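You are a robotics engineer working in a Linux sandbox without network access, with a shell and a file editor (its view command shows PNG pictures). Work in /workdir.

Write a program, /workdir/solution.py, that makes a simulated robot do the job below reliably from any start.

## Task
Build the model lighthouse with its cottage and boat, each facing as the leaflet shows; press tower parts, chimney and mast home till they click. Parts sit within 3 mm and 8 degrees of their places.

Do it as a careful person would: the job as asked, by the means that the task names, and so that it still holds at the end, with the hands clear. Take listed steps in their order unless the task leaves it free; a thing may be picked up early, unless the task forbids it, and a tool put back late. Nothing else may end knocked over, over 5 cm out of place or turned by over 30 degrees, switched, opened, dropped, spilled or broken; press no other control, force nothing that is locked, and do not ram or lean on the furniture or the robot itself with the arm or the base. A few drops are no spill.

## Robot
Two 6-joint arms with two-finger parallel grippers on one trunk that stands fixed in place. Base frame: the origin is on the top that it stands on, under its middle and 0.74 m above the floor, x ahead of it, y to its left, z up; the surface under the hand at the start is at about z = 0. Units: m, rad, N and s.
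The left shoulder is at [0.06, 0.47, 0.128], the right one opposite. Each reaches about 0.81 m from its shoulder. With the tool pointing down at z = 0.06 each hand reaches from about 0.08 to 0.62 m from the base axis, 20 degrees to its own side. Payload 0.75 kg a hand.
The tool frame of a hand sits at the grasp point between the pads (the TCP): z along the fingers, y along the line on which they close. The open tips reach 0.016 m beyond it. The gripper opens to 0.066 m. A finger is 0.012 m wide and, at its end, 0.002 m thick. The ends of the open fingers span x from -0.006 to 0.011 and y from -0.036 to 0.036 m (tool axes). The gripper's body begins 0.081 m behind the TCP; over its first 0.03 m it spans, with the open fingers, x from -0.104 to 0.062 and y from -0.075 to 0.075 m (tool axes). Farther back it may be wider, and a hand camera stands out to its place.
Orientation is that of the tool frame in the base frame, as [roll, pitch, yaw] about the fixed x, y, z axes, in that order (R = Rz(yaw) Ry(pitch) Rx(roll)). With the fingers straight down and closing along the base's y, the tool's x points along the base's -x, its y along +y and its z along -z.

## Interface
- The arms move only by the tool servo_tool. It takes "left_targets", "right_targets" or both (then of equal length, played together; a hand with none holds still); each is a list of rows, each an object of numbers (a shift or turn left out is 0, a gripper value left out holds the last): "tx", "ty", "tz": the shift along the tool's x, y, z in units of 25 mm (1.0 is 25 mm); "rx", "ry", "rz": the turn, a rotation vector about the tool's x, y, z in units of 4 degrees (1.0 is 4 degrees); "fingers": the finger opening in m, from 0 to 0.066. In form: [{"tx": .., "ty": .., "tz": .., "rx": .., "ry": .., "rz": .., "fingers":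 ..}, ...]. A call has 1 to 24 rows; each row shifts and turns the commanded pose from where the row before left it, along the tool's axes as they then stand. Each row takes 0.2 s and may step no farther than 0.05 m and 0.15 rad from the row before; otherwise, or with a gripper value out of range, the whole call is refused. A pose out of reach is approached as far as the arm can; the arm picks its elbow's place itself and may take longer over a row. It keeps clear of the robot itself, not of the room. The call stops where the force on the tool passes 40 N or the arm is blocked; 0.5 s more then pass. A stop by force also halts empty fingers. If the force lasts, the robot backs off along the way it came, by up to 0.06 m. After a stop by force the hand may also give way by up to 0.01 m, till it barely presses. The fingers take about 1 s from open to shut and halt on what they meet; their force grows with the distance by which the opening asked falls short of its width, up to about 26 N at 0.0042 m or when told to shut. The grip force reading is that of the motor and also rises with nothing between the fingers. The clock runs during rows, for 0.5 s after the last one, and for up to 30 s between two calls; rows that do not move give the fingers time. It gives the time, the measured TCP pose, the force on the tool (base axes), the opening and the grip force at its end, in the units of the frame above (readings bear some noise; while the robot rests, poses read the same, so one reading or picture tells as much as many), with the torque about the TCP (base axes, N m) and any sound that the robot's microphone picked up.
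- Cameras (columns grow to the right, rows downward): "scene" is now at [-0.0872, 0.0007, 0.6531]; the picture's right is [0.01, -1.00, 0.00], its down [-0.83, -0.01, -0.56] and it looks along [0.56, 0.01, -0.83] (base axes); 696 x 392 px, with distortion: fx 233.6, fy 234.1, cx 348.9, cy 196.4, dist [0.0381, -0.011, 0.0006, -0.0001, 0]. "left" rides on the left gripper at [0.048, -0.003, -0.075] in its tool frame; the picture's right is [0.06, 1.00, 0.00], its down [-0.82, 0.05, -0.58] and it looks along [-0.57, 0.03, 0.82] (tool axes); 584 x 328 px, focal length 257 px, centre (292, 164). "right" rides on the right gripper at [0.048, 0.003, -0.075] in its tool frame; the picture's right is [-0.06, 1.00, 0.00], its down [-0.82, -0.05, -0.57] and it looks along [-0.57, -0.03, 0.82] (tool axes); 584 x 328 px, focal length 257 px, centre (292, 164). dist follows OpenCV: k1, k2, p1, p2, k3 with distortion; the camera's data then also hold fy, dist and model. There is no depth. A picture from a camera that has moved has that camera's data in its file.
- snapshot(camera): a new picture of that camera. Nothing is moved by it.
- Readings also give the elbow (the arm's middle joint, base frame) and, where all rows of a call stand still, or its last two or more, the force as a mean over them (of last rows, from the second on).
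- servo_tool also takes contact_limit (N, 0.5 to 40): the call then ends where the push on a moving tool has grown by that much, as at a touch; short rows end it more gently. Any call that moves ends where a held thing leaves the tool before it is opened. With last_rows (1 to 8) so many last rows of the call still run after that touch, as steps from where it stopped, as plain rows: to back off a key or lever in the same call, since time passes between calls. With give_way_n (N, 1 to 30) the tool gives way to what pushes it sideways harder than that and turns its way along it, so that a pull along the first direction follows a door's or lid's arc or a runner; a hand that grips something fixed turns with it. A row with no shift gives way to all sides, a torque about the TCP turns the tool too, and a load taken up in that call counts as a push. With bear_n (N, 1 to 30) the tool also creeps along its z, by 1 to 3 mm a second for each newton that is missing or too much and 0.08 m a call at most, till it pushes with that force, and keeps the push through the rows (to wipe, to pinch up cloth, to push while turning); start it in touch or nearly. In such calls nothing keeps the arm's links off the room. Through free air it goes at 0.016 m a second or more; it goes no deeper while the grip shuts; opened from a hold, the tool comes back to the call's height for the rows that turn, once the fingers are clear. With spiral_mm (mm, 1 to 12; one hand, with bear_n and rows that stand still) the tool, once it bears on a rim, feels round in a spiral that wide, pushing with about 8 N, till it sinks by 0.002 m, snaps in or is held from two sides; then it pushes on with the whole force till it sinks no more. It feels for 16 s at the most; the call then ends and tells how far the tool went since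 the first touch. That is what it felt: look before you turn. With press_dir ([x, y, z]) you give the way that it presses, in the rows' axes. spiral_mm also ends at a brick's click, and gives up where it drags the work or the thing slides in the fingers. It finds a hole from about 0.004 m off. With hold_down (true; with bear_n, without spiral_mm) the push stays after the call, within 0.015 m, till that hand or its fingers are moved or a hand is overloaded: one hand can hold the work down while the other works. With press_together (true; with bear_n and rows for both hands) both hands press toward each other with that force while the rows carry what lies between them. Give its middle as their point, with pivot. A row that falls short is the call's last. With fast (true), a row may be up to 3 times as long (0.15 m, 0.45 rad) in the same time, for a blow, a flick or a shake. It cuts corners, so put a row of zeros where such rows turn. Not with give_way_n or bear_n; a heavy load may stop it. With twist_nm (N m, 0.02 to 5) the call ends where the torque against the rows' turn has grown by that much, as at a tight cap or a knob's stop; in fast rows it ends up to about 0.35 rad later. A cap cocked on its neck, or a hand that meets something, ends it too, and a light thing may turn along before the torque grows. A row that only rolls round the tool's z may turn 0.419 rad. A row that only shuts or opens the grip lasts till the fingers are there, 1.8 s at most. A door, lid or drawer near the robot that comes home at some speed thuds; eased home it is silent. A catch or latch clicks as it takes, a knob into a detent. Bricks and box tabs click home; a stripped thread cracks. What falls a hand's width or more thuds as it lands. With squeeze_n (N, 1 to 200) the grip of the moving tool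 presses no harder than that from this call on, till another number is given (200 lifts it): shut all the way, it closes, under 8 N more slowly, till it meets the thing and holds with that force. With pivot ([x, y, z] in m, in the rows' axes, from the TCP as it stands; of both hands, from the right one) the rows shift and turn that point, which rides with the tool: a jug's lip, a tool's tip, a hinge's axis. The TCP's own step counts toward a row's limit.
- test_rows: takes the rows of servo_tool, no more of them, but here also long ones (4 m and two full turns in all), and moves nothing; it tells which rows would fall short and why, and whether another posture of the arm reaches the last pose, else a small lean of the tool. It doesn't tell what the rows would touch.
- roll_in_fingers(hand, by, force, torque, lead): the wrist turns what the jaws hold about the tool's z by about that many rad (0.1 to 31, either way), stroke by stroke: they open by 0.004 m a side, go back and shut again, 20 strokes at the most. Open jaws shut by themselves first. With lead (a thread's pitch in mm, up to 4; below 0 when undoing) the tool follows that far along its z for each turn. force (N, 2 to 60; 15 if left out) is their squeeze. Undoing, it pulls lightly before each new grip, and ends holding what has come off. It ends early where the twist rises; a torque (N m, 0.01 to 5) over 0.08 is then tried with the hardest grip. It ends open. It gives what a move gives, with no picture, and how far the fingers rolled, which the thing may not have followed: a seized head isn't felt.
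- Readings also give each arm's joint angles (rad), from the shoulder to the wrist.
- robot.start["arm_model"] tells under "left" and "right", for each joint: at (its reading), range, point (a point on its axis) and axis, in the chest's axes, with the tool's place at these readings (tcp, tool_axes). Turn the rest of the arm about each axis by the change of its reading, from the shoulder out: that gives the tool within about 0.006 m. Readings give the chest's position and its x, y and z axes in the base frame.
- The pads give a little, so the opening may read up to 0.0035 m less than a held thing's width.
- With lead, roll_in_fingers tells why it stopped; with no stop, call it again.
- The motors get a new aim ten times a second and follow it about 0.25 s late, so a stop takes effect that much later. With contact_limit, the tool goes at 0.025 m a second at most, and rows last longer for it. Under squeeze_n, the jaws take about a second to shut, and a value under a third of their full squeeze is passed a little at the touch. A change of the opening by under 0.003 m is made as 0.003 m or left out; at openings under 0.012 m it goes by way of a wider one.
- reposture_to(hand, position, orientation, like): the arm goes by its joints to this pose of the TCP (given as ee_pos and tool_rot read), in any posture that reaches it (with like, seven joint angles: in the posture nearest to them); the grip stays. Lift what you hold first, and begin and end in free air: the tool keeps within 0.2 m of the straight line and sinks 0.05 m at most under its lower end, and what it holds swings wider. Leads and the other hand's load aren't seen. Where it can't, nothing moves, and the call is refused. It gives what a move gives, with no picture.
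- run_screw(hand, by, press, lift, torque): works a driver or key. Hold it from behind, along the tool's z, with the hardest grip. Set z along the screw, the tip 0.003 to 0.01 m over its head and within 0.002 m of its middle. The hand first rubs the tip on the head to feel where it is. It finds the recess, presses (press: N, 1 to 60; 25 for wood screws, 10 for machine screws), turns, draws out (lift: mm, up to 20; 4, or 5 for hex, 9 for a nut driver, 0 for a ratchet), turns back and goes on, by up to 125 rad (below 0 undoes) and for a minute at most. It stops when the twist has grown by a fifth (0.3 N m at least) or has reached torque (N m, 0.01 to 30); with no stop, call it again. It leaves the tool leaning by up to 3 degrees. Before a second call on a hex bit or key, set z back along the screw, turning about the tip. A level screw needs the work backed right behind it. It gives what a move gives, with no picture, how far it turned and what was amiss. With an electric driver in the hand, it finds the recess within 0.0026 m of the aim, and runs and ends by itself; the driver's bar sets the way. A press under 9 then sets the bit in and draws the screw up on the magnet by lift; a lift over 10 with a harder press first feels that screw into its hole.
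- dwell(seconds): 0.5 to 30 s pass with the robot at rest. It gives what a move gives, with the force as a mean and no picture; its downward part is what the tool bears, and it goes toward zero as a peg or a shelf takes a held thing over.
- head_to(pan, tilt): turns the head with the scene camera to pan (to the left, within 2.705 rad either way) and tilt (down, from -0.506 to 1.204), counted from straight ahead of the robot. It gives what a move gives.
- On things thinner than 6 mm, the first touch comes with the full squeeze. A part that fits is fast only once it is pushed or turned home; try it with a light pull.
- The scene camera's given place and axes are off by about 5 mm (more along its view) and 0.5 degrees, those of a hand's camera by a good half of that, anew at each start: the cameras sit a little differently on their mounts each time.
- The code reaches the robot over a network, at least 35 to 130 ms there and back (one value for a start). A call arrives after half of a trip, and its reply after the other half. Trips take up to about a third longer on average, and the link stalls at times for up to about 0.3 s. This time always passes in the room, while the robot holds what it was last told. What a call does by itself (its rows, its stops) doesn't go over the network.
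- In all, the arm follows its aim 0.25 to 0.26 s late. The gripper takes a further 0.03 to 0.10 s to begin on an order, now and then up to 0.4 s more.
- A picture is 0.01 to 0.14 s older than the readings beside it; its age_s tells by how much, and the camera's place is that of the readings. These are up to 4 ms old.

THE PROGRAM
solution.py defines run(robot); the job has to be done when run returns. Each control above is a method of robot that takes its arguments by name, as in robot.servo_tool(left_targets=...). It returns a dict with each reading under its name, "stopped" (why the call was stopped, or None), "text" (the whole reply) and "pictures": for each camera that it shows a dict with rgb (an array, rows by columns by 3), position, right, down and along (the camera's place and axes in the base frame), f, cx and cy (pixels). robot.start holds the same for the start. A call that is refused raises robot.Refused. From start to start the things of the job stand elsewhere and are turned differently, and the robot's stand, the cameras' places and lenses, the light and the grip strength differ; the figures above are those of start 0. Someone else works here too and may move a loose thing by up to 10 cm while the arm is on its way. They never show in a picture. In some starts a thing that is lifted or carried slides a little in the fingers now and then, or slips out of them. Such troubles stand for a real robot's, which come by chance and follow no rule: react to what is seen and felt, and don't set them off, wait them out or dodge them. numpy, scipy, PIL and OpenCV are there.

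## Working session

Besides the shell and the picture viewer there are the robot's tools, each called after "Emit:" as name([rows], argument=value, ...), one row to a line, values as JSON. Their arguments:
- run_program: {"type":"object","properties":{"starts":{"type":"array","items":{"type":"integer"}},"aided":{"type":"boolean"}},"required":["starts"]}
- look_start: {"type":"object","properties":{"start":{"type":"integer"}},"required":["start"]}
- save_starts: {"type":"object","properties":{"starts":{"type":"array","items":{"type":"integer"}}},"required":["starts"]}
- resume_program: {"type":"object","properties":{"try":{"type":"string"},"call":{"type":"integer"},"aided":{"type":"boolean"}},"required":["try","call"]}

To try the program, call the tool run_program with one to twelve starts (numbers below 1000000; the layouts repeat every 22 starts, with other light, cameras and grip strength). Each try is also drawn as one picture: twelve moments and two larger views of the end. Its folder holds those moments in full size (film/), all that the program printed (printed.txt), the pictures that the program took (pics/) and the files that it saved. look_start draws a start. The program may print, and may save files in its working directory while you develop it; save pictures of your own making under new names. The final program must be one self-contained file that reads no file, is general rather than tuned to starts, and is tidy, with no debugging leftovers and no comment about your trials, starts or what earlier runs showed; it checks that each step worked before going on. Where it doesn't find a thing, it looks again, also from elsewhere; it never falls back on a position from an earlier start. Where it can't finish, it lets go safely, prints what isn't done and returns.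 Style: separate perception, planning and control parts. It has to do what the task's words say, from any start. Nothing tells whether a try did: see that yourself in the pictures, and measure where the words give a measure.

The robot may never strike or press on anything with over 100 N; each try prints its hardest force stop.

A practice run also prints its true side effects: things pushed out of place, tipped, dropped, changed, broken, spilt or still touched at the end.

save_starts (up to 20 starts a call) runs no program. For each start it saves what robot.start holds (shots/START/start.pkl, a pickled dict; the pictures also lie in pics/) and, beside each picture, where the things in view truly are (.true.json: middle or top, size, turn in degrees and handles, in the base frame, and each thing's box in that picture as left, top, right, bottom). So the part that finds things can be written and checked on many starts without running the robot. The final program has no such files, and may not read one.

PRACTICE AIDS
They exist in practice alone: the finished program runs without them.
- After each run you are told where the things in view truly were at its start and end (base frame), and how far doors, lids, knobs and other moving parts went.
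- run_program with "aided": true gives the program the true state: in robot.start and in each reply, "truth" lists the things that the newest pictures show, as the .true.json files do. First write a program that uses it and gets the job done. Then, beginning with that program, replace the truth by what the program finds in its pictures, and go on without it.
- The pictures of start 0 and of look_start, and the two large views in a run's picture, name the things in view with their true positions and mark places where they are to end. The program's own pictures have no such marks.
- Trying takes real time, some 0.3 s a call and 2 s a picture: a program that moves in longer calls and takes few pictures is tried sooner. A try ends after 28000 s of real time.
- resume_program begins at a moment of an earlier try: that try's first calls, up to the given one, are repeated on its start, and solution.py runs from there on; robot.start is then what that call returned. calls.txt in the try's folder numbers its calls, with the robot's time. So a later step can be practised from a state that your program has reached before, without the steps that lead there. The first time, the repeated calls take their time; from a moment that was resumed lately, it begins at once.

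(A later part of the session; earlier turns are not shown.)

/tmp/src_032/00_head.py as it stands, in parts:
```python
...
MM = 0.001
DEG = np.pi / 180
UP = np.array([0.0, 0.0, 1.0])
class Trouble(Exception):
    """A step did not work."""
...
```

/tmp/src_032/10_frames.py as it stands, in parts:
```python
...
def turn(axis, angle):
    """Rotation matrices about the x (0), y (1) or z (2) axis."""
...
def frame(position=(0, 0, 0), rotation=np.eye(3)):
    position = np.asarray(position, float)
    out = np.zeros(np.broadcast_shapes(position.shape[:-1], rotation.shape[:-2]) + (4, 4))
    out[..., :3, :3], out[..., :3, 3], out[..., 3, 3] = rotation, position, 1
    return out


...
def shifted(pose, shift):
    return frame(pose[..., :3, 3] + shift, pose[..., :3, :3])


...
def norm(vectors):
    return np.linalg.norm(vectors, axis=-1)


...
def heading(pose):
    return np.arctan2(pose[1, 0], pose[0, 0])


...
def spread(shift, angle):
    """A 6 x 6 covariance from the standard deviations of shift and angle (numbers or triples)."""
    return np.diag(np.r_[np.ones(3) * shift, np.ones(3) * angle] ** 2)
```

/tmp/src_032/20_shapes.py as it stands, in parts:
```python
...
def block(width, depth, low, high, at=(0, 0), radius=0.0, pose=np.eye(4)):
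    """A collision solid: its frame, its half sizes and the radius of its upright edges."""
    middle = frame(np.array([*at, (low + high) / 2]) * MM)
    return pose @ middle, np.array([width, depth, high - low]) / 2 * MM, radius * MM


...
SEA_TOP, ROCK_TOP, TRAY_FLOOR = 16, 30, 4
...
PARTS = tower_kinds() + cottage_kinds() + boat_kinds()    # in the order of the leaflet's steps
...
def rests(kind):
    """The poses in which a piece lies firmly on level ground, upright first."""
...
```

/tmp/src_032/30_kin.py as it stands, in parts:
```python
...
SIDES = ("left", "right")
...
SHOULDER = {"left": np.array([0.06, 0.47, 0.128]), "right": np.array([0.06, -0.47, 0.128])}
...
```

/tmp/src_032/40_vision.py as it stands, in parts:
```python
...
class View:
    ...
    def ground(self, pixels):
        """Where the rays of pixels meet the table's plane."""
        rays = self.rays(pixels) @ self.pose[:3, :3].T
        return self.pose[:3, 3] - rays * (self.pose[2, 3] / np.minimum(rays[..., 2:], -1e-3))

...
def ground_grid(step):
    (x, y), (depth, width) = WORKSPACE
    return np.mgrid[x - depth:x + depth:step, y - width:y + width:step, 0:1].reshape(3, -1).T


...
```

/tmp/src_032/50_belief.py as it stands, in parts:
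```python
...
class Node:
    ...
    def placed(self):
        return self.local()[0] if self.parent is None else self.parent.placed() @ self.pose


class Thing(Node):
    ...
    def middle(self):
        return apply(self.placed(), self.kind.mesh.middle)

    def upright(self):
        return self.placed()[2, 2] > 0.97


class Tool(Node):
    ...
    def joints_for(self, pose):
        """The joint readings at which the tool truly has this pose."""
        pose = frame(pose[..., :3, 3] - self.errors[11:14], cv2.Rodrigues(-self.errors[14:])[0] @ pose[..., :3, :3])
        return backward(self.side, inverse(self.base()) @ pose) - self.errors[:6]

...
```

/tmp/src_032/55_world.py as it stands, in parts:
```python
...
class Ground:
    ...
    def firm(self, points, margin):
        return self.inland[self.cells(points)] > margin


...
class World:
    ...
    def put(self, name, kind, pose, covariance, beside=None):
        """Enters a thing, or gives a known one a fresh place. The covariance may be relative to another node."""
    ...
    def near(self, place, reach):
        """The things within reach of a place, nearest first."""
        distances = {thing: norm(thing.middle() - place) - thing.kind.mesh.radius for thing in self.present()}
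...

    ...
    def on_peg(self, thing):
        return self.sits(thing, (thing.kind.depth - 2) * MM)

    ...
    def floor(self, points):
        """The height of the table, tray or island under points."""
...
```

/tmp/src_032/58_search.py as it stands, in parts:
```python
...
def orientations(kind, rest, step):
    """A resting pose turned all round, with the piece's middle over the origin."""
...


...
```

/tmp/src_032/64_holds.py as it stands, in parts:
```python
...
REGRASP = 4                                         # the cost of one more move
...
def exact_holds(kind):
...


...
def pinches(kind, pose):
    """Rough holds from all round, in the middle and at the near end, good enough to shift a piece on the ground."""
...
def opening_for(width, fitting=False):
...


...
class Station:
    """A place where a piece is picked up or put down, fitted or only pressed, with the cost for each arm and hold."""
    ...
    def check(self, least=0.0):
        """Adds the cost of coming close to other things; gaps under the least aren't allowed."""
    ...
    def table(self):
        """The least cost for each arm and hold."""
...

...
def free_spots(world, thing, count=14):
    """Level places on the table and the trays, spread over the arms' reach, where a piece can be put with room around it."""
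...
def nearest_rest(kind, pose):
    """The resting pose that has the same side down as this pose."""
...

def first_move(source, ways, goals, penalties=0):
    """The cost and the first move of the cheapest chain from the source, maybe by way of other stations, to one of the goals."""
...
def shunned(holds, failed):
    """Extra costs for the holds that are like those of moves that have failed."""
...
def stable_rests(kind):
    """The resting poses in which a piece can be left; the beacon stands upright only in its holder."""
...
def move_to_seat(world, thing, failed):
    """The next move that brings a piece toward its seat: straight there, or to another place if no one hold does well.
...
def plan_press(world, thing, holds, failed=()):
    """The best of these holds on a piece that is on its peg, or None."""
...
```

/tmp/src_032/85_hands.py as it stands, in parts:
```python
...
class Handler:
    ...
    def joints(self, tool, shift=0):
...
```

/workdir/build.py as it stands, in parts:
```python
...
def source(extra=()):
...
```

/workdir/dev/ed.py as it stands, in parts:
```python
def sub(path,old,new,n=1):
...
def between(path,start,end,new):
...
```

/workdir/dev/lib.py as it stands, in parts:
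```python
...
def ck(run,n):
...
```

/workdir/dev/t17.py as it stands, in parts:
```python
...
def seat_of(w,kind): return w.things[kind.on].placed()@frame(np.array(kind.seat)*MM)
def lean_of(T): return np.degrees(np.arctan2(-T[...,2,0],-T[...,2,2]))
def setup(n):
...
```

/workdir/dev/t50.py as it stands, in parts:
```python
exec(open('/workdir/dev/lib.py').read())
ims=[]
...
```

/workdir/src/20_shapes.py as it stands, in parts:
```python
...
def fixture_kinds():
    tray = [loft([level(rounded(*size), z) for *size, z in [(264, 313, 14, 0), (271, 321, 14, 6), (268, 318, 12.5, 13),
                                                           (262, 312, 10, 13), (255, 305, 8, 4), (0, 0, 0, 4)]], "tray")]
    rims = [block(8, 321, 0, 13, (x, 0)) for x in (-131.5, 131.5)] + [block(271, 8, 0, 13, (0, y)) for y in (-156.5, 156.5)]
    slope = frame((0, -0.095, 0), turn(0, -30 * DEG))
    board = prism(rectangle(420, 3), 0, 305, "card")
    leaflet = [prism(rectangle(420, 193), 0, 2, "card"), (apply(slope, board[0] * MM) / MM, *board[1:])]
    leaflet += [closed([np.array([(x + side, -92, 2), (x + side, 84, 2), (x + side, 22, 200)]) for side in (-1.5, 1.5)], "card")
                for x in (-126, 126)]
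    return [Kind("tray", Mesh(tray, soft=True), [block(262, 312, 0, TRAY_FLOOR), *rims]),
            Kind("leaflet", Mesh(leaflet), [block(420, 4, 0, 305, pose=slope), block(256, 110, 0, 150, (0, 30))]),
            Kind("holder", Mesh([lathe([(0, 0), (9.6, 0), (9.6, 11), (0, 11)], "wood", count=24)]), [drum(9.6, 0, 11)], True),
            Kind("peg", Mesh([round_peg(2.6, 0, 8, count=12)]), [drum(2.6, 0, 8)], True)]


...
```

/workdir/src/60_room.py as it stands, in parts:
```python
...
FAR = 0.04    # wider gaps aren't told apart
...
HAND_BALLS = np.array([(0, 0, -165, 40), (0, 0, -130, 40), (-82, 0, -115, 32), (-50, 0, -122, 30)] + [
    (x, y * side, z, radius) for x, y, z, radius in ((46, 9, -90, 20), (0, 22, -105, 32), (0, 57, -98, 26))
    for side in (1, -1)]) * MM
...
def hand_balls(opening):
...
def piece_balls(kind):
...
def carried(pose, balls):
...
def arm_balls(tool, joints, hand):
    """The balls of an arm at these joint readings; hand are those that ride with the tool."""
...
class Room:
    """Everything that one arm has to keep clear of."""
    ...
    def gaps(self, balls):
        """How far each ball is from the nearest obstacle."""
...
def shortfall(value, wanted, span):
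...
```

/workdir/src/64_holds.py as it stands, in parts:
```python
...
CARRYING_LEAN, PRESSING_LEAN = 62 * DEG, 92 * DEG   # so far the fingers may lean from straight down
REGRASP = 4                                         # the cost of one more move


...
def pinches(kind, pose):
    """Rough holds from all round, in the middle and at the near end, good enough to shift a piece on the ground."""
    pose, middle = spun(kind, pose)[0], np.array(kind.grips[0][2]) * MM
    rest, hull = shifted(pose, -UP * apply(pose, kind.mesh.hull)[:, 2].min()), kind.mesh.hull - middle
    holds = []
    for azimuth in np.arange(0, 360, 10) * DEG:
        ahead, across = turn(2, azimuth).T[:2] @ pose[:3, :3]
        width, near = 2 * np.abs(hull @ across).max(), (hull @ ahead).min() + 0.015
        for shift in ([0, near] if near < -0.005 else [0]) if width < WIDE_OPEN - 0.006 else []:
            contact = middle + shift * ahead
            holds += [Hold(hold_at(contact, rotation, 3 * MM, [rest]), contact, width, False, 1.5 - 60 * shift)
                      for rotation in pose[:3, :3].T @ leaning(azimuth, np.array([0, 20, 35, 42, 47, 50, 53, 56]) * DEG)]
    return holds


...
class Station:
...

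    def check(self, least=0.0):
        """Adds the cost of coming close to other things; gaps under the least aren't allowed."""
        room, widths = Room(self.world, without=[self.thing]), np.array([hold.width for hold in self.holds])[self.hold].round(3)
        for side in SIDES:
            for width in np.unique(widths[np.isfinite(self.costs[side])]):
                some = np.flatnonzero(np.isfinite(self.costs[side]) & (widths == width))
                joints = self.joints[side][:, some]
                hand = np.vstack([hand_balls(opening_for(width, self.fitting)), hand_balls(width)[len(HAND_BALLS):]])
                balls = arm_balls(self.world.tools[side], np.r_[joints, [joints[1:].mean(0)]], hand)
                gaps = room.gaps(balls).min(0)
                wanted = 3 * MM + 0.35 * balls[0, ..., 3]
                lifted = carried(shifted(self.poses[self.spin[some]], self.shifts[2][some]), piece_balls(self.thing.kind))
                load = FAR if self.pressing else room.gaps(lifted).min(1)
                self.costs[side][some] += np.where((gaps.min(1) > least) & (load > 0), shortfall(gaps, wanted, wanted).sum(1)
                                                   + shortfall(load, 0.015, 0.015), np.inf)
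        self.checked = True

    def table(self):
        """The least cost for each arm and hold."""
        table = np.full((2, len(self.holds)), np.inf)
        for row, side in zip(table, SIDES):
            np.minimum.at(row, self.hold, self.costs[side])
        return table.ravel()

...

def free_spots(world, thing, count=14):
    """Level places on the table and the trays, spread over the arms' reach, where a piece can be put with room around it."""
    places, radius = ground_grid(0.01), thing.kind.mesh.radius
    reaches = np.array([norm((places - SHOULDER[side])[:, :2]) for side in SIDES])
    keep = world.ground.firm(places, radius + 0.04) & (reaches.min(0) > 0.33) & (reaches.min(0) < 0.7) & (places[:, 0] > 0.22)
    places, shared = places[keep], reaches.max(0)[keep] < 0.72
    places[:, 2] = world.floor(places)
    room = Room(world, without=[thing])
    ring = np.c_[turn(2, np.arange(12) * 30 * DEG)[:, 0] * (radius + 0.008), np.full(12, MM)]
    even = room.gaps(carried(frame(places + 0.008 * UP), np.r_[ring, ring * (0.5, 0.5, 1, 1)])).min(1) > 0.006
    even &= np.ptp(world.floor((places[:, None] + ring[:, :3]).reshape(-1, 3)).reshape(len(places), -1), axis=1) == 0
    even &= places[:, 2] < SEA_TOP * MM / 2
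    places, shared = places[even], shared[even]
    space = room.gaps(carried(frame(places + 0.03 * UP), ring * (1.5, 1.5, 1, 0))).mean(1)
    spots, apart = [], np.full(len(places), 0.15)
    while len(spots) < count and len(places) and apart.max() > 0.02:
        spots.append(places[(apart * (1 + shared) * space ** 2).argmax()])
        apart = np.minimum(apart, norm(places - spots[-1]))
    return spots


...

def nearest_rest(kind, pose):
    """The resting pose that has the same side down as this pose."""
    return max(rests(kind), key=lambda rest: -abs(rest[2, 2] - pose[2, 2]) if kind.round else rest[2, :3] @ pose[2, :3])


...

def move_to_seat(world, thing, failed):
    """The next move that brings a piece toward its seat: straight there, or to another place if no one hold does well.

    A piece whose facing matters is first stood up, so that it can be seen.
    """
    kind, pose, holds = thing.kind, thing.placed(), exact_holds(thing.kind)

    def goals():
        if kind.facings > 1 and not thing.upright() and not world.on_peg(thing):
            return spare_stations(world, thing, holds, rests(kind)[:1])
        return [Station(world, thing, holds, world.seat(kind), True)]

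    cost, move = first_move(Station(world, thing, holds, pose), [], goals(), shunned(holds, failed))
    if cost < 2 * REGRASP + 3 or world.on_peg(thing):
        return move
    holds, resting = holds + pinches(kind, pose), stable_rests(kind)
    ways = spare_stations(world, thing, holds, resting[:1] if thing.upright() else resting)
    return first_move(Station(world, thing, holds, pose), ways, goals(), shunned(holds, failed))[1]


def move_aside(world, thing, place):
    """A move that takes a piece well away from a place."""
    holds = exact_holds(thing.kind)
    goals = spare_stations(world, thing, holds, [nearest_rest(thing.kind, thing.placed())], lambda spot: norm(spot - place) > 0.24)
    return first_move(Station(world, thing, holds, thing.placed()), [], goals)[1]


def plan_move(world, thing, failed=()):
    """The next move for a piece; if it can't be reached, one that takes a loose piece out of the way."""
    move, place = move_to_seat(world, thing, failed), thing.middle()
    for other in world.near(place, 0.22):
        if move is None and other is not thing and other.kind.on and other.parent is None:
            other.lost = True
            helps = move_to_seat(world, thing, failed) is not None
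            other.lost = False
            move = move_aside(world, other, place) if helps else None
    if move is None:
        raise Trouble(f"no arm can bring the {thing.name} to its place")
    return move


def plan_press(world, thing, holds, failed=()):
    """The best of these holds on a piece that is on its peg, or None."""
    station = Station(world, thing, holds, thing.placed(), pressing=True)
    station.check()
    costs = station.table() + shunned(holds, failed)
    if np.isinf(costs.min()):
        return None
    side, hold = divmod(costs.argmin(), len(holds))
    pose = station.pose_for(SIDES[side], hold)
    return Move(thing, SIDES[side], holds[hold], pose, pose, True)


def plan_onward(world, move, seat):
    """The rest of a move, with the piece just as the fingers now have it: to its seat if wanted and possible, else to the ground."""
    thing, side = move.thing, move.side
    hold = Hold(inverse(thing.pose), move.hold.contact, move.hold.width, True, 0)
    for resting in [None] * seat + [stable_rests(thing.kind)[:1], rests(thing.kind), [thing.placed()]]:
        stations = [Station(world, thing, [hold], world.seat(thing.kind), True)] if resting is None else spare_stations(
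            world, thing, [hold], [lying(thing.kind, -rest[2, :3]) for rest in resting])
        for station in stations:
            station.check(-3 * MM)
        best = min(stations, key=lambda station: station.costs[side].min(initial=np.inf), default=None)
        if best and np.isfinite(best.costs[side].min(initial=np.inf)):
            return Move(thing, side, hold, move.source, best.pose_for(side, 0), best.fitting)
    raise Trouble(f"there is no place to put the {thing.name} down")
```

View /workdir/pics/a.png

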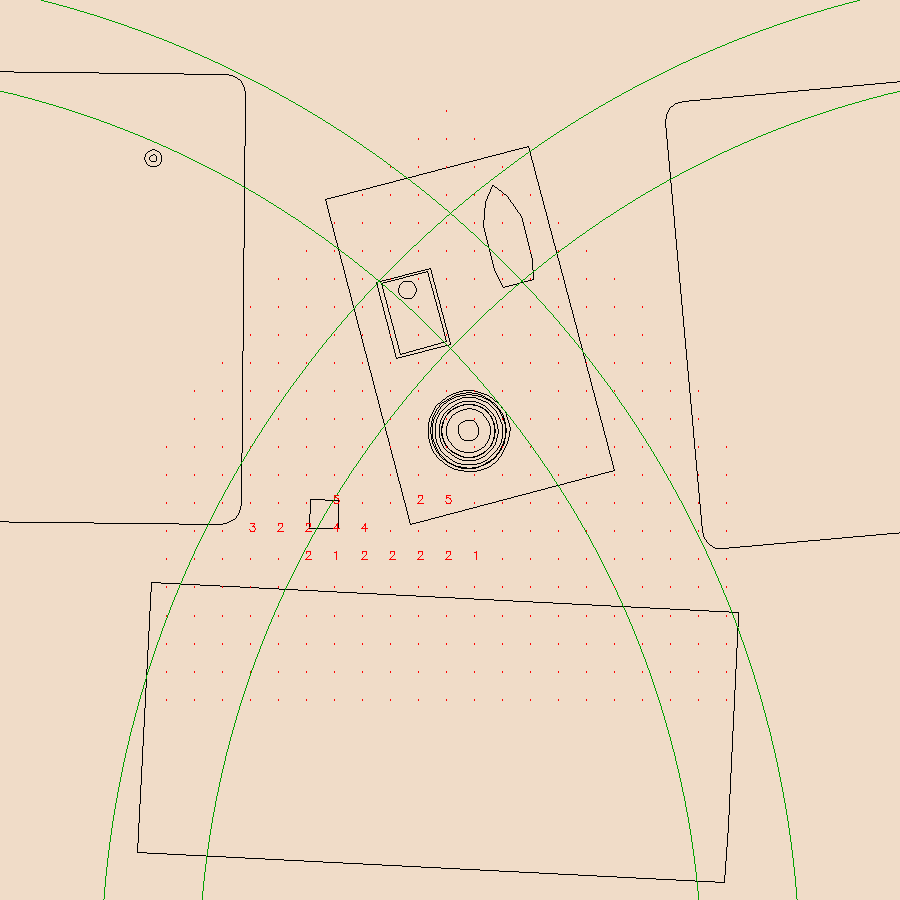

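```bash
cd /workdir && PYTHONPATH=dev python3 - <<'E'
from ed import *
between('64','def free_spots(','def nearest_rest(','''def free_spots(world, thing, shared=False, count=12):
    """Level places, spread over the reach of either arm or of both, where a piece can be put with room around it."""
    places, radius = ground_grid(0.005 if shared else 0.01), thing.kind.mesh.radius
    reaches = np.sort([norm((places - SHOULDER[side])[:, :2]) for side in SIDES], 0)
    places = places[world.ground.firm(places, radius + 0.04) & (reaches[0] > 0.33) & (places[:, 0] > 0.22)
                    & (reaches[1] < 0.73 if shared else reaches[0] < 0.66)]
    places[:, 2] = world.floor(places)
    room = Room(world, without=[thing])
    ring = np.c_[turn(2, np.arange(12) * 30 * DEG)[:, 0] * (radius + (0.003 if shared else 0.008)), np.full(12, MM)]
    even = room.gaps(carried(frame(places + 0.008 * UP), np.r_[ring, ring * (0.5, 0.5, 1, 1)])).min(1) > 0.006
    even &= np.ptp(world.floor((places[:, None] + ring[:, :3]).reshape(-1, 3)).reshape(len(places), -1), axis=1) == 0
    places = places[even & (shared | (places[:, 2] < SEA_TOP * MM / 2))]
    space = room.gaps(carried(frame(places + 0.03 * UP), ring * (1.5, 1.5, 1, 0))).mean(1)
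    spots, apart = [], np.full(len(places), 0.15)
    while len(spots) < count and len(places) and apart.max() > 0.015:
        spots.append(places[(apart * space ** 2).argmax()])
        apart = np.minimum(apart, norm(places - spots[-1]))
    return spots


def spare_stations(world, thing, holds, resting, suitable=lambda spot: True):
    spots = free_spots(world, thing) + free_spots(world, thing, True, 16)
    return [Station(world, thing, holds, shifted(pose, spot)) for spot in filter(suitable, spots)
            for rest in resting for pose in orientations(thing.kind, rest, 30)]


''')
sub('20','[block(420, 4, 0, 305, pose=slope), block(256, 110, 0, 150, (0, 30))]','[block(420, 193, 0, 2), block(420, 4, 0, 305, pose=slope), block(256, 110, 0, 150, (0, 30))]')
E
cat dev/t17.py; cd dev; (time python3 t16.py 0 1 2 3 4 5 6 7 8 9 10 > /tmp/a.txt) 2>/tmp/ta & (time python3 t16.py 11 12 13 14 15 16 17 18 19 20 21 > /tmp/b.txt) 2>/tmp/tb; wait; cat /tmp/a.txt /tmp/b.txt /tmp/ta /tmp/tb
```

```text
from pal import *
def seat_of(w,kind): return w.things[kind.on].placed()@frame(np.array(kind.seat)*MM)
def lean_of(T): return np.degrees(np.arctan2(-T[...,2,0],-T[...,2,2]))
def setup(n):
    s,T=load(n); w=seeded(s,T); g=w.ground
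    X,Y=np.mgrid[:g.shape[0],:g.shape[1]]*g.CELL+g.low[:,None,None]; g.inland=np.minimum(.73-X,.6-abs(Y)); g.room=np.maximum(np.hypot(X-.33,Y+.62)-.13,0)
    f=f'/workdir/dev/fix{n}.pkl'
    if os.path.exists(f):
        for nm,P in pickle.load(open(f,'rb')).items(): w.put(nm,KINDS['tray' if 'tray' in nm else nm],P,spread(MM,DEG))
    return w,T
if __name__=='__main__':
  for a in sys.argv[1:]:
    n,name=a.split(':'); w,T=setup(int(n))
    for k in PARTS:
        seat=seat_of(w,k)
        if k.name==name: break
        w.put(k.name,k,seat,spread(MM,DEG))
    th=w.things[name]; H=exact_holds(k)+pinches(k,th.placed()); out=a
    for st in (Station(w,th,H,th.placed()),Station(w,th,H,seat,True)):
        out+='\n   '+('seat' if st.fitting else 'from')+str(st.poses[0][:3,3])
        for ph in range(2):
            for side in SIDES:
                c=st.costs[side]; ok=np.isfinite(c)
                if ok.any(): i=c.argmin(); out+=' %s %s n%d best %.0f lean %d az %d;'%('chk' if ph else 'ik',side[0],ok.sum(),c[i],lean_of(st.tools[i]),np.degrees(heading(st.tools[i]))+180)
            if not ph: st.check()
    print(out)
0 cott L30 | roof L30 | chim L-40 | boat L45 | whee L50 | mast L25
1 cott L25 | roof L25 | chim LL40 19s | boat L25 | whee L30 | mast L25
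2 cott L30 e0.70 | roof L35 | chim L50 | boat L55 e0.62 | whee L60 e0.60 r1.1 | mast L30
3 cott L20 | roof L30 | chim L45 | boat L'30 | whee L50 e0.66 | mast L30
4 cott LR40 15s | roof lR40 13s | chim *LlL50 20s | boat LL'35 33s | whee L'30 | mast L30
5 cott L30 | roof L30 | chim L55 r-1.2 | boat L35 e0.61 | whee L45 | mast L25
6 cott L20 | roof L20 | chim L45 | boat L35 | whee L35 | mast L20
7 cott L25 | roof L25 | chim lL45 15s | boat L25 | whee L30 | mast L20
8 cott LL45 | roof L45 | chim L60 r1.2 | boat L-10 | whee L20 | mast L30
9 cott L35 | roof L-30 | chim lL45 11s | boat LR'40 10s | whee LR'35 19s | mast LR30 e0.59 73s
10 cott LL30 | roof LL30 | chim lL45 16s | boat L'35 | whee L50 | mast L30
11 cott L25 | roof L35 | chim L55 r1.2 | boat L45 e0.65 | whee L50 e0.65 | mast L30
12 cott L30 | roof L30 | chim L60 r-1.5 | boat LL45 14s | whee L45 | mast L25
13 cott LR40 | roof LR45 | chim lR50 | boat LR'25 17s | whee LR25 | mast LR25
14 cott L35 | roof L30 | chim L60 r1.4 | boat LL40 18s | whee L45 | mast L25
15 cott LR35 | roof L55 e0.61 | chim lL45 14s | boat L'45 | wheelhouse FAIL | mast L45
16 cott (53 e0.62)lR20 | roof L30 | chim L45 | boat LL40 21s | whee L40 | mast L30
17 cott LR30 | roof L55 e0.64 | chim lR40 | boat L'35 | whee L45 | mast L30
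18 cott L25 | roof L40 | chim L60 r-1.5 | boat L0 | whee L20 | mast L20
19 cott L30 | roof L30 | chim (47 e0.65)lL40 9s | boat LL'30 13s | whee L'35 | mast L30
20 cott L35 | roof L35 | chim L60 r1.3 | boat LR'40 | whee LR'35 | mast LR55 e0.65 58s
21 cott LL25 | roof L25 | chim lR45 15s | boat L30 | whee L35 | mast L25

real	4m23.663s
user	4m39.353s
sys	0m3.353s

real	3m47.503s
user	3m31.377s
sys	0m2.191s
```

```bash
cd /workdir/dev && cat > t51.py <<'E'
from t17 import *
n,name=sys.argv[1].split(':'); w,T=setup(int(n))
for k in PARTS:
    seat=seat_of(w,k)
    if k.name==name: break
    w.put(k.name,k,seat,spread(MM,DEG))
th=w.things[name]; H=exact_holds(k); st=Station(w,th,H,seat,True)
print(seat.round(3), w.things['island'].placed().round(3))
room=Room(w,without=[th])
for side in SIDES:
    for i in np.flatnonzero(np.isfinite(st.joints[side]).all((0,2))):
        q=st.joints[side][:,i]; width=H[st.hold[i]].width
        hand=np.vstack([hand_balls(opening_for(width,True)),hand_balls(width)[len(HAND_BALLS):]])
        g=room.gaps(arm_balls(w.tools[side],q,hand)).min(0)
        if g.min()>-0.02: print(side,'lean %d az %d'%(lean_of(st.tools[i]),np.degrees(heading(st.tools[i]))+180),q[0].round(2),q[:,1].max().round(2),q[:,2].min().round(2),'cost %.1f gap %.1f ball %d'%(st.costs[side][i],g.min()*1000,g.argmin()))
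E
python3 t51.py 15:wheelhouse; python3 t17.py 15:wheelhouse 15:mast 15:boat
```

```text
[[ 0.    -1.     0.     0.613]
 [ 1.     0.     0.    -0.017]
 [ 0.     0.     1.     0.034]
 [ 0.     0.     0.     1.   ]] [[ 0.   -1.    0.    0.57]
 [ 1.    0.    0.   -0.06]
 [ 0.    0.    1.    0.  ]
 [ 0.    0.    0.    1.  ]]
left lean -59 az 135 [0.7  0.93 1.01 0.45 0.17 2.66] 0.93 1.0 cost inf gap -7.4 ball 35
left lean -54 az 135 [0.7  0.95 0.92 0.22 0.32 2.89] 0.95 0.91 cost 19.2 gap -5.5 ball 35
left lean -49 az 135 [0.7  0.98 0.8  0.13 0.49 2.97] 0.98 0.78 cost 30.6 gap -1.7 ball 35
left lean -44 az 135 [0.71 1.05 0.63 0.09 0.68 3.02] 1.05 0.59 cost inf gap -0.1 ball 36
left lean 45 az 315 [ 0.71  1.07  0.57  0.08  0.72 -0.12] 1.07 0.51 cost 5.2 gap -0.1 ball 43
left lean 50 az 315 [ 0.7   1.    0.76  0.13  0.51 -0.16] 1.0 0.73 cost 4.1 gap -1.7 ball 42
left lean 54 az 315 [ 0.7   0.96  0.89  0.2   0.34 -0.24] 0.96 0.87 cost 6.6 gap -5.5 ball 42
left lean 59 az 315 [ 0.7   0.93  0.99  0.4   0.19 -0.44] 0.93 0.98 cost inf gap -7.4 ball 42
right lean -59 az 180 [ 0.89  1.08  0.72 -1.08  0.87 -1.71] 1.08 0.71 cost 8.4 gap -16.0 ball 36
right lean -54 az 180 [ 0.87  1.1   0.63 -0.91  0.92 -1.87] 1.1 0.6 cost 8.2 gap -11.5 ball 36
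right lean -49 az 180 [ 0.86  1.15  0.48 -0.76  1.   -2.03] 1.15 0.42 cost 13.7 gap -7.1 ball 20
right lean 50 az 360 [ 0.86  1.18  0.41 -0.74  1.03  1.08] 1.18 0.33 cost inf gap -7.7 ball 17
right lean 54 az 360 [ 0.87  1.11  0.59 -0.9   0.93  1.24] 1.11 0.56 cost 3.1 gap -11.5 ball 43
right lean 59 az 360 [ 0.88  1.08  0.7  -1.06  0.87  1.4 ] 1.08 0.68 cost 2.7 gap -16.0 ball 43
15:wheelhouse
   from[0.492 0.232 0.004] ik l n940 best 0 lean 20 az 338; chk l n928 best 0 lean 20 az 338;
   seat[ 0.613 -0.017  0.034] ik l n5 best 4 lean 50 az 315; ik r n12 best 3 lean 59 az 360;
15:mast
   from[0.69  0.16  0.004] ik l n1787 best 0 lean 40 az 340; chk l n1761 best 0 lean 40 az 340;
   seat[0.613 0.015 0.034] ik l n67 best 2 lean 45 az 320; ik r n43 best 3 lean 50 az 49; chk l n48 best 2 lean 45 az 320;
15:boat
   from[0.574 0.209 0.004] ik l n452 best 0 lean 20 az 3; chk l n423 best 0 lean 20 az 3;
   seat[0.613 0.002 0.016] ik l n46 best 3 lean 45 az 330; ik r n31 best 4 lean 50 az 30; chk l n29 best 3 lean 45 az 315;
```

Emit:
look_start(start=15)

```text
time: 0.0
left_ee_pos: [0.3441, 0.0738, 0.2167]
left_tool_rot: [3.133, -0.011, 3.136]
left_contact_force: [-0.7, 0.9, -0.3]
left_wrist_torque: [0.05, -0.02, -0.02]
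left_opening: 0.0659
left_finger_force: 0.0
left_joint angles: [0.948, 0.494, 0.0, 0.901, 0.003, 1.761, 0.942]
left_elbow: [0.1739, 0.3121, 0.3639]
right_ee_pos: [0.2852, -0.7569, 0.2763]
right_tool_rot: [3.12, -0.017, 3.138]
right_contact_force: [0.1, 1.3, 1.2]
right_wrist_torque: [0.04, 0.05, 0.0]
right_opening: 0.0659
right_finger_force: 0.1
right_joint angles: [-0.904, 0.051, 0.0, 1.347, -0.002, 1.772, -0.901]
right_elbow: [0.1059, -0.5289, 0.4249]
chest position: [0.0001, 0.0001, 0.1279]
chest axes: [[1.0, -0.0002, 0.0], [0.0002, 1.0, 0.0], [0.0, 0.0, 1.0]]
head pan, tilt: [0.101, 0.841]
pictures: runs/033_start15/pics/000_scene.png, runs/033_start15/pics/000_right.png, runs/033_start15/pics/000_left.png
```

View /workdir/runs/033_start15/pics/000_scene.png

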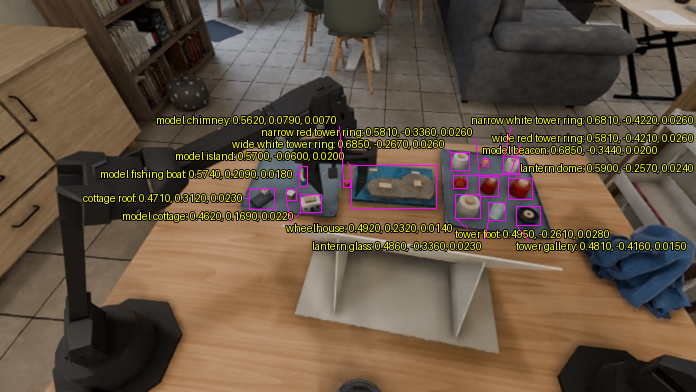

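```bash
cd /workdir && PYTHONPATH=dev python3 - <<'E'
from ed import *
sub('64','''REGRASP = 4                                         # the cost of one more move
''','''REGRASP, GRAZE = 4, 20                              # the costs of one more move, and of nearly touching something
''')
between('64','    def check(self','    def table(','''    def check(self, least=0.0):
        """Adds the cost of coming close to other things; gaps under the least aren't allowed. The balls are a little too large."""
        room, widths = Room(self.world, without=[self.thing]), np.array([hold.width for hold in self.holds])[self.hold].round(3)
        for side in SIDES:
            for width in np.unique(widths[np.isfinite(self.costs[side])]):
                some = np.flatnonzero(np.isfinite(self.costs[side]) & (widths == width))
                joints = self.joints[side][:, some]
                hand = np.vstack([hand_balls(opening_for(width, self.fitting)), hand_balls(width)[len(HAND_BALLS):]])
                balls = arm_balls(self.world.tools[side], np.r_[joints, [joints[1:].mean(0)]], hand)
                gaps, radii = room.gaps(balls).min(0), balls[0, ..., 3]
                wanted = 3 * MM + 0.35 * radii
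                lifted = carried(shifted(self.poses[self.spin[some]], self.shifts[2][some]), piece_balls(self.thing.kind))
                load = FAR if self.pressing else room.gaps(lifted).min(1)
                cost = shortfall(gaps, wanted, wanted).sum(1) + GRAZE * (gaps.min(1) < 0) + shortfall(load, 0.015, 0.015)
                self.costs[side][some] += np.where(((gaps + 0.12 * radii).min(1) > least) & (load > 0), cost, np.inf)
        self.checked = True

''')
sub('64','''    for azimuth in np.arange(0, 360, 10) * DEG:
        ahead, across''','''    for azimuth in np.arange(0, 360, 360 if kind.round and abs(pose[2, 2]) > 0.97 else 10) * DEG:
        ahead, across''')
between('64','def move_to_seat(','def plan_press(','''def move_to_seat(world, thing, failed):
    """The cost of bringing a piece to its seat, and the next move: straight there, or to another place if no one hold does well.

    A piece whose facing matters is first stood up, so that it can be seen.
    """
    kind, pose, holds = thing.kind, thing.placed(), exact_holds(thing.kind)

    def goals():
        if kind.facings > 1 and not thing.upright() and not world.on_peg(thing):
            return spare_stations(world, thing, holds, rests(kind)[:1])
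        return [Station(world, thing, holds, world.seat(kind), True)]

    cost, move = first_move(Station(world, thing, holds, pose), [], goals(), shunned(holds, failed))
    if cost < 2 * REGRASP + 3 or world.on_peg(thing):
        return cost, move
    holds, resting = holds + pinches(kind, pose), stable_rests(kind)
    ways = spare_stations(world, thing, holds, resting[:1] if thing.upright() else resting)
    return first_move(Station(world, thing, holds, pose), ways, goals(), shunned(holds, failed))


def move_aside(world, thing, places, distance):
    """A move that takes a piece so far away from some places, or None."""
    holds = exact_holds(thing.kind)
    goals = spare_stations(world, thing, holds, [nearest_rest(thing.kind, thing.placed())], lambda spot: norm(spot - places).min() > distance)
    return first_move(Station(world, thing, holds, thing.placed()), [], goals)[1]


def plan_move(world, thing, failed=()):
    """The next move for a piece, or one that takes a loose piece out of its way."""
    (cost, move), ends = move_to_seat(world, thing, failed), np.array([thing.middle(), world.seat(thing.kind)[:3, 3]])
    for other in dict.fromkeys(world.near(ends[0], 0.18) + world.near(ends[1], 0.1)):
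        if cost > GRAZE + 2 * REGRASP and other is not thing and other.kind.on and other.parent is None:
            other.lost = True
            helps = move_to_seat(world, thing, failed)[0] + 0.75 * GRAZE < cost
            other.lost = False
            aside = move_aside(world, other, ends, 0.2) if helps else None
            if aside is not None:
                return aside
    if move is None:
        raise Trouble(f"no arm can bring the {thing.name} to its place")
    return move


''')
sub('64','''    if np.isinf(costs.min()):
        return None''','''    if costs.min() > 3 * GRAZE:
        return None''')
sub('64','station.check(-3 * MM)','station.check(-2 * MM)')
E
cd dev; (time python3 t16.py 0 1 2 3 4 5 6 7 8 9 10 > /tmp/a.txt) 2>/tmp/ta & (time python3 t16.py 11 12 13 14 15 16 17 18 19 20 21 > /tmp/b.txt) 2>/tmp/tb; wait; cat /tmp/a.txt /tmp/b.txt /tmp/ta /tmp/tb
```

```text
0 cott L30 | roof L30 | chim L-40 | boat L45 | whee L50 | mast L25
1 cott L25 | roof L25 | chim LL40 20s | boat L25 | whee L30 | mast L25
2 cott L30 e0.70 | roof L35 | chim L50 | boat L55 e0.62 | whee L60 e0.60 r1.1 | mast L30
3 cott L20 | roof L30 | chim L45 | boat L'30 | whee L50 e0.66 | mast L30
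4 cott LR40 16s | roof lR40 13s | chim *LlL50 21s | boat LL'35 35s | whee L'30 | mast L30
5 cott L30 | roof L30 | chim L55 r-1.2 | boat L35 e0.61 | whee L45 | mast L25
6 cott L20 | roof L20 | chim L45 | boat L35 | whee L35 | mast L20
7 cott L25 | roof L25 | chim lL45 16s | boat L25 | whee L30 | mast L20
8 cott LL45 | roof L45 | chim L60 r1.2 | boat L-10 | whee L20 | mast L30
9 cott L35 | roof L-30 | chim lL45 12s | boat LR'40 11s | whee LR'35 20s | mast LR30 e0.59
10 cott LL30 | roof LL30 | chim lL45 16s | boat L'35 | whee L50 | mast L30
11 cott L25 | roof L35 | chim L55 r1.2 | boat L45 e0.65 | whee L50 e0.65 | mast L30
12 cott L30 | roof L30 | chim L60 r-1.5 | boat LL45 15s | whee L45 | mast L25
13 cott LR40 | roof LR45 | chim lR50 | boat LR'25 18s | whee LR25 | mast LR25
14 cott L35 | roof L30 | chim L60 r1.4 | boat LL40 19s | whee L45 | mast L25
15 cott LR35 | roof L55 e0.61 | chim lL45 14s | boat L'45 | whee L'45 e0.57 | mast L45
16 cott (53 e0.62)lR20 | roof L30 | chim L45 | boat LL40 23s | whee L40 | mast L30
17 cott LR30 | roof L55 e0.64 | chim lR40 | boat L'35 | whee L45 | mast L30
18 cott L25 | roof L40 | chim L60 r-1.5 | boat L0 | whee L20 | mast L20
19 cott L30 | roof L30 | chim (47 e0.65)lL40 10s | boat LL'30 15s | whee L'35 | mast L30
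20 cott L35 | roof L35 | chim L60 r1.3 | boat LR'40 | whee LR'35 | mast LR55 e0.65
21 cott LL25 | roof L25 | chim lR45 12s | boat L30 | whee L35 | mast L25

real	3m27.138s
user	3m33.788s
sys	0m0.591s

real	2m57.407s
user	2m52.255s
sys	0m0.247s
```

```bash
cd /workdir && cat > dev/t52.py <<'E'
exec(open('/workdir/dev/lib.py').read())
for a in sys.argv[1:]:
    run,n,name=a.split(':'); job=ck(run,int(n)); w=job.world; th=w.things[name]; out=a
    for i in range(6):
        t=time.time()
        try: m=plan_move(w,th)
        except Trouble as e: print(e); break
        qs=[w.tools[m.side].joints_for(P@m.hold.tool) for P in (m.source,m.target)]
        print(a,m.thing.name,m.side,'exact' if m.hold.exact else 'pinch',m.source[:3,3].round(3),'->',m.target[:3,3].round(3),'lean %d %d'%tuple(lean_of(P@m.hold.tool) for P in (m.source,m.target)),qs[0].round(2),qs[1].round(2),'%.0fs'%(time.time()-t))
        if m.final: break
        w.put(m.thing.name,m.thing.kind,m.target,spread(MM,DEG))
E
python3 dev/t52.py 032_start4:1516:chimney 032_start9:1541:wheelhouse; python3 dev/sm.py 032_start4 | tail -45
```

```text
032_start4:1516:chimney mast left exact [0.651 0.16  0.004] -> [0.69 0.47 0.  ] lean 29 29 [ 0.53  0.91  0.89 -0.21  0.86  0.48] [-0.01  0.74  1.24  0.03  0.64  0.01] 10s
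032_start4:1516:chimney chimney left pinch [0.719 0.061 0.006] -> [0.647 0.244 0.01 ] lean 53 52 [ 0.56  1.17  0.58 -0.06  0.47  0.1 ] [ 0.64  0.93  1.04 -1.    1.12  1.76] 9s
032_start4:1516:chimney chimney left exact [0.647 0.244 0.01 ] -> [ 0.481 -0.091  0.087] lean -40 49 [ 0.58  0.85  1.09 -0.73  0.99 -1.67] [ 1.07  0.87  0.84 -0.7   0.82  1.02] 0s
032_start9:1541:wheelhouse wheelhouse left pinch [0.39 0.09 0.  ] -> [ 0.36  -0.025  0.   ] lean 20 20 [ 0.9   0.45  1.7  -0.13  0.64  0.29] [ 1.02  0.68  1.28  0.08  0.83 -0.24] 21s
032_start9:1541:wheelhouse wheelhouse right exact [ 0.36  -0.025  0.   ] -> [ 0.571 -0.045  0.034] lean 35 35 [ 0.78  0.57  1.58  0.78  0.8  -1.53] [ 0.61  0.81  0.99  0.36  0.79 -0.6 ] 0s
  1012 inspect dome   False [-0.0 0.0 0.0 | 0.0 -0.0 0.0] [-0.0 0.0 0.0 | 0.0 -0.0 0.0]
  1012 examine cottage   0.68 m789 True err[1.2 -0.3 0.2] yaw -0 tilt 0/0
  1016 cottage L53 pinch > DOWN 53  
  1064 examine cottage   0.56 0.62 m1392 True err[0.4 -2.5 -0.7] yaw -1 tilt 0/0
  1075 cottage R47 pinch > DOWN 47  
  1129 examine cottage   0.49 0.55 m726 True err[-5.4 -6.5 -0.1] yaw -1 tilt 0/1
  1135 cottage R30 > 30 x1 p9 
  1190 inspect cottage   True [0.5 -0.4 0.3 | 0.4 -0.5 0.1] [0.5 -0.4 0.3 | 0.4 -0.5 0.1]
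  1197 examine roof   0.68 m6633 True err[2.7 -0.3 -0.1] yaw 0 tilt 0/0
  1202 roof L42 pinch > DOWN 42  
  1251 examine roof   0.70 m3486 True err[0.7 -1.8 -1.2] yaw 0 tilt 0/0
  1254 roof L45 > DOWN 45  
  1303 examine roof   wheel@1307:.00 0.66 m7296 True err[-0.0 -0.7 -1.1] yaw -0 tilt 0/0
  1307 roof L35   mast@1311:.16! [T1311 the mast isn't where it was]
  1311 back off  
  1312 search ['mast']  
  1316 examine mast   0.42 0.42 False
  1330 examine mast   peg@1333:.03! 0.77 True err[1.8 -0.3 -1.1] tilt 0/0
  1333 examine roof   0.61 m7160 True err[1.5 -0.3 -0.9] yaw -0 tilt 0/0
  1336 roof L35 > DOWN 35  
  1384 examine roof   0.72 m4722 True err[1.6 -1.6 -1.3] yaw -0 tilt 0/0
  1387 roof R55 > DOWN 55  
  1437 examine roof   0.59 0.57 m10996 True err[-0.9 -3.1 -1.2] yaw -1 tilt 0/0
  1445 roof R25 > 25 x1 p9 
  1498 inspect roof   cotta@1502:.37 True [-1.1 -0.5 -0.1 | 0.0 0.9 -0.0] [-1.1 -0.5 -0.1 | 0.0 0.9 -0.0]
  1505 examine chimney   0.78 0.76 True err[1.7 -2.3 -1.7] tilt 90/90 [T1516 no arm can bring the chimney to its place]
  1516 examine chimney   0.71 0.73 True err[1.8 -2.0 -1.7] tilt 90/90 [T1528 no arm can bring the chimney to its place]
  1528 examine chimney   0.75 0.75 True err[1.8 -2.3 -1.7] tilt 90/90 [T1540 no arm can bring the chimney to its place]
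  1540 examine chimney   0.74 0.71 True err[1.3 -1.8 -1.5] tilt 90/90 [T1552 no arm can bring the chimney to its place]
  1552 examine chimney   0.73 0.74 True err[2.0 -2.1 -1.7] tilt 90/90 [T1564 no arm can bring the chimney to its place]
  1564 examine chimney   0.80 0.77 True err[1.3 -2.2 -1.6] tilt 90/90 [T1576 no arm can bring the chimney to its place]
  1576 examine chimney   0.73 0.73 True err[1.5 -2.0 -1.6] tilt 90/90 [T1588 no arm can bring the chimney to its place]
  1588 examine chimney   0.72 0.74 True err[1.7 -2.0 -1.5] tilt 90/90 [T1600 no arm can bring the chimney to its place]
  1600 examine chimney   0.77 0.73 True err[1.8 -2.4 -1.5] tilt 90/90 [T1612 no arm can bring the chimney to its place]
  1612 examine chimney   0.74 0.74 True err[1.8 -1.9 -1.6] tilt 90/90 [T1624 no arm can bring the chimney to its place]
  1624 examine chimney   0.75 0.74 True err[1.0 -2.6 -1.5] tilt 90/90 [T1636 no arm can bring the chimney to its place]
  1636 examine chimney   0.71 0.72 True err[2.0 -2.0 -1.5] tilt 90/90 [T1648 no arm can bring the chimney to its place]
  1648 examine chimney   0.74 0.71 True err[1.9 -2.3 -1.5] tilt 90/90 [T1660 no arm can bring the chimney to its place]
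  1660 examine chimney   0.76 0.73 True err[1.5 -2.3 -1.5] tilt 90/90 [T1672 no arm can bring the chimney to its place]
  1672 examine chimney   0.75 0.74 True err[1.6 -2.4 -1.5] tilt 90/90 [T1684 no arm can bring the chimney to its place]
  1684 examine chimney   0.72 0.72 True err[2.1 -2.0 -1.4] tilt 90/90 [T1696 no arm can bring the chimney to its place]
  1696 examine chimney   0.77 0.73 True err[1.5 -2.3 -1.5] tilt 90/90 [T1708 no arm can bring the chimney to its place]
  1708 examine chimney   0.78 0.75 True err[2.0 -2.4 -1.4] tilt 90/90 [T1720 no arm can bring the chimney to its place]
  1720 examine chimney   0.76 0.74 True err[2.0 -1.6 -1.5] tilt 90/90 [T1732 no arm can bring the chimney to its place]
  1732 examine chimney   0.72 0.72 True err[1.4 -2.6 -1.4] tilt 90/90 [T1744 no arm can bring the chimney to its place]
```

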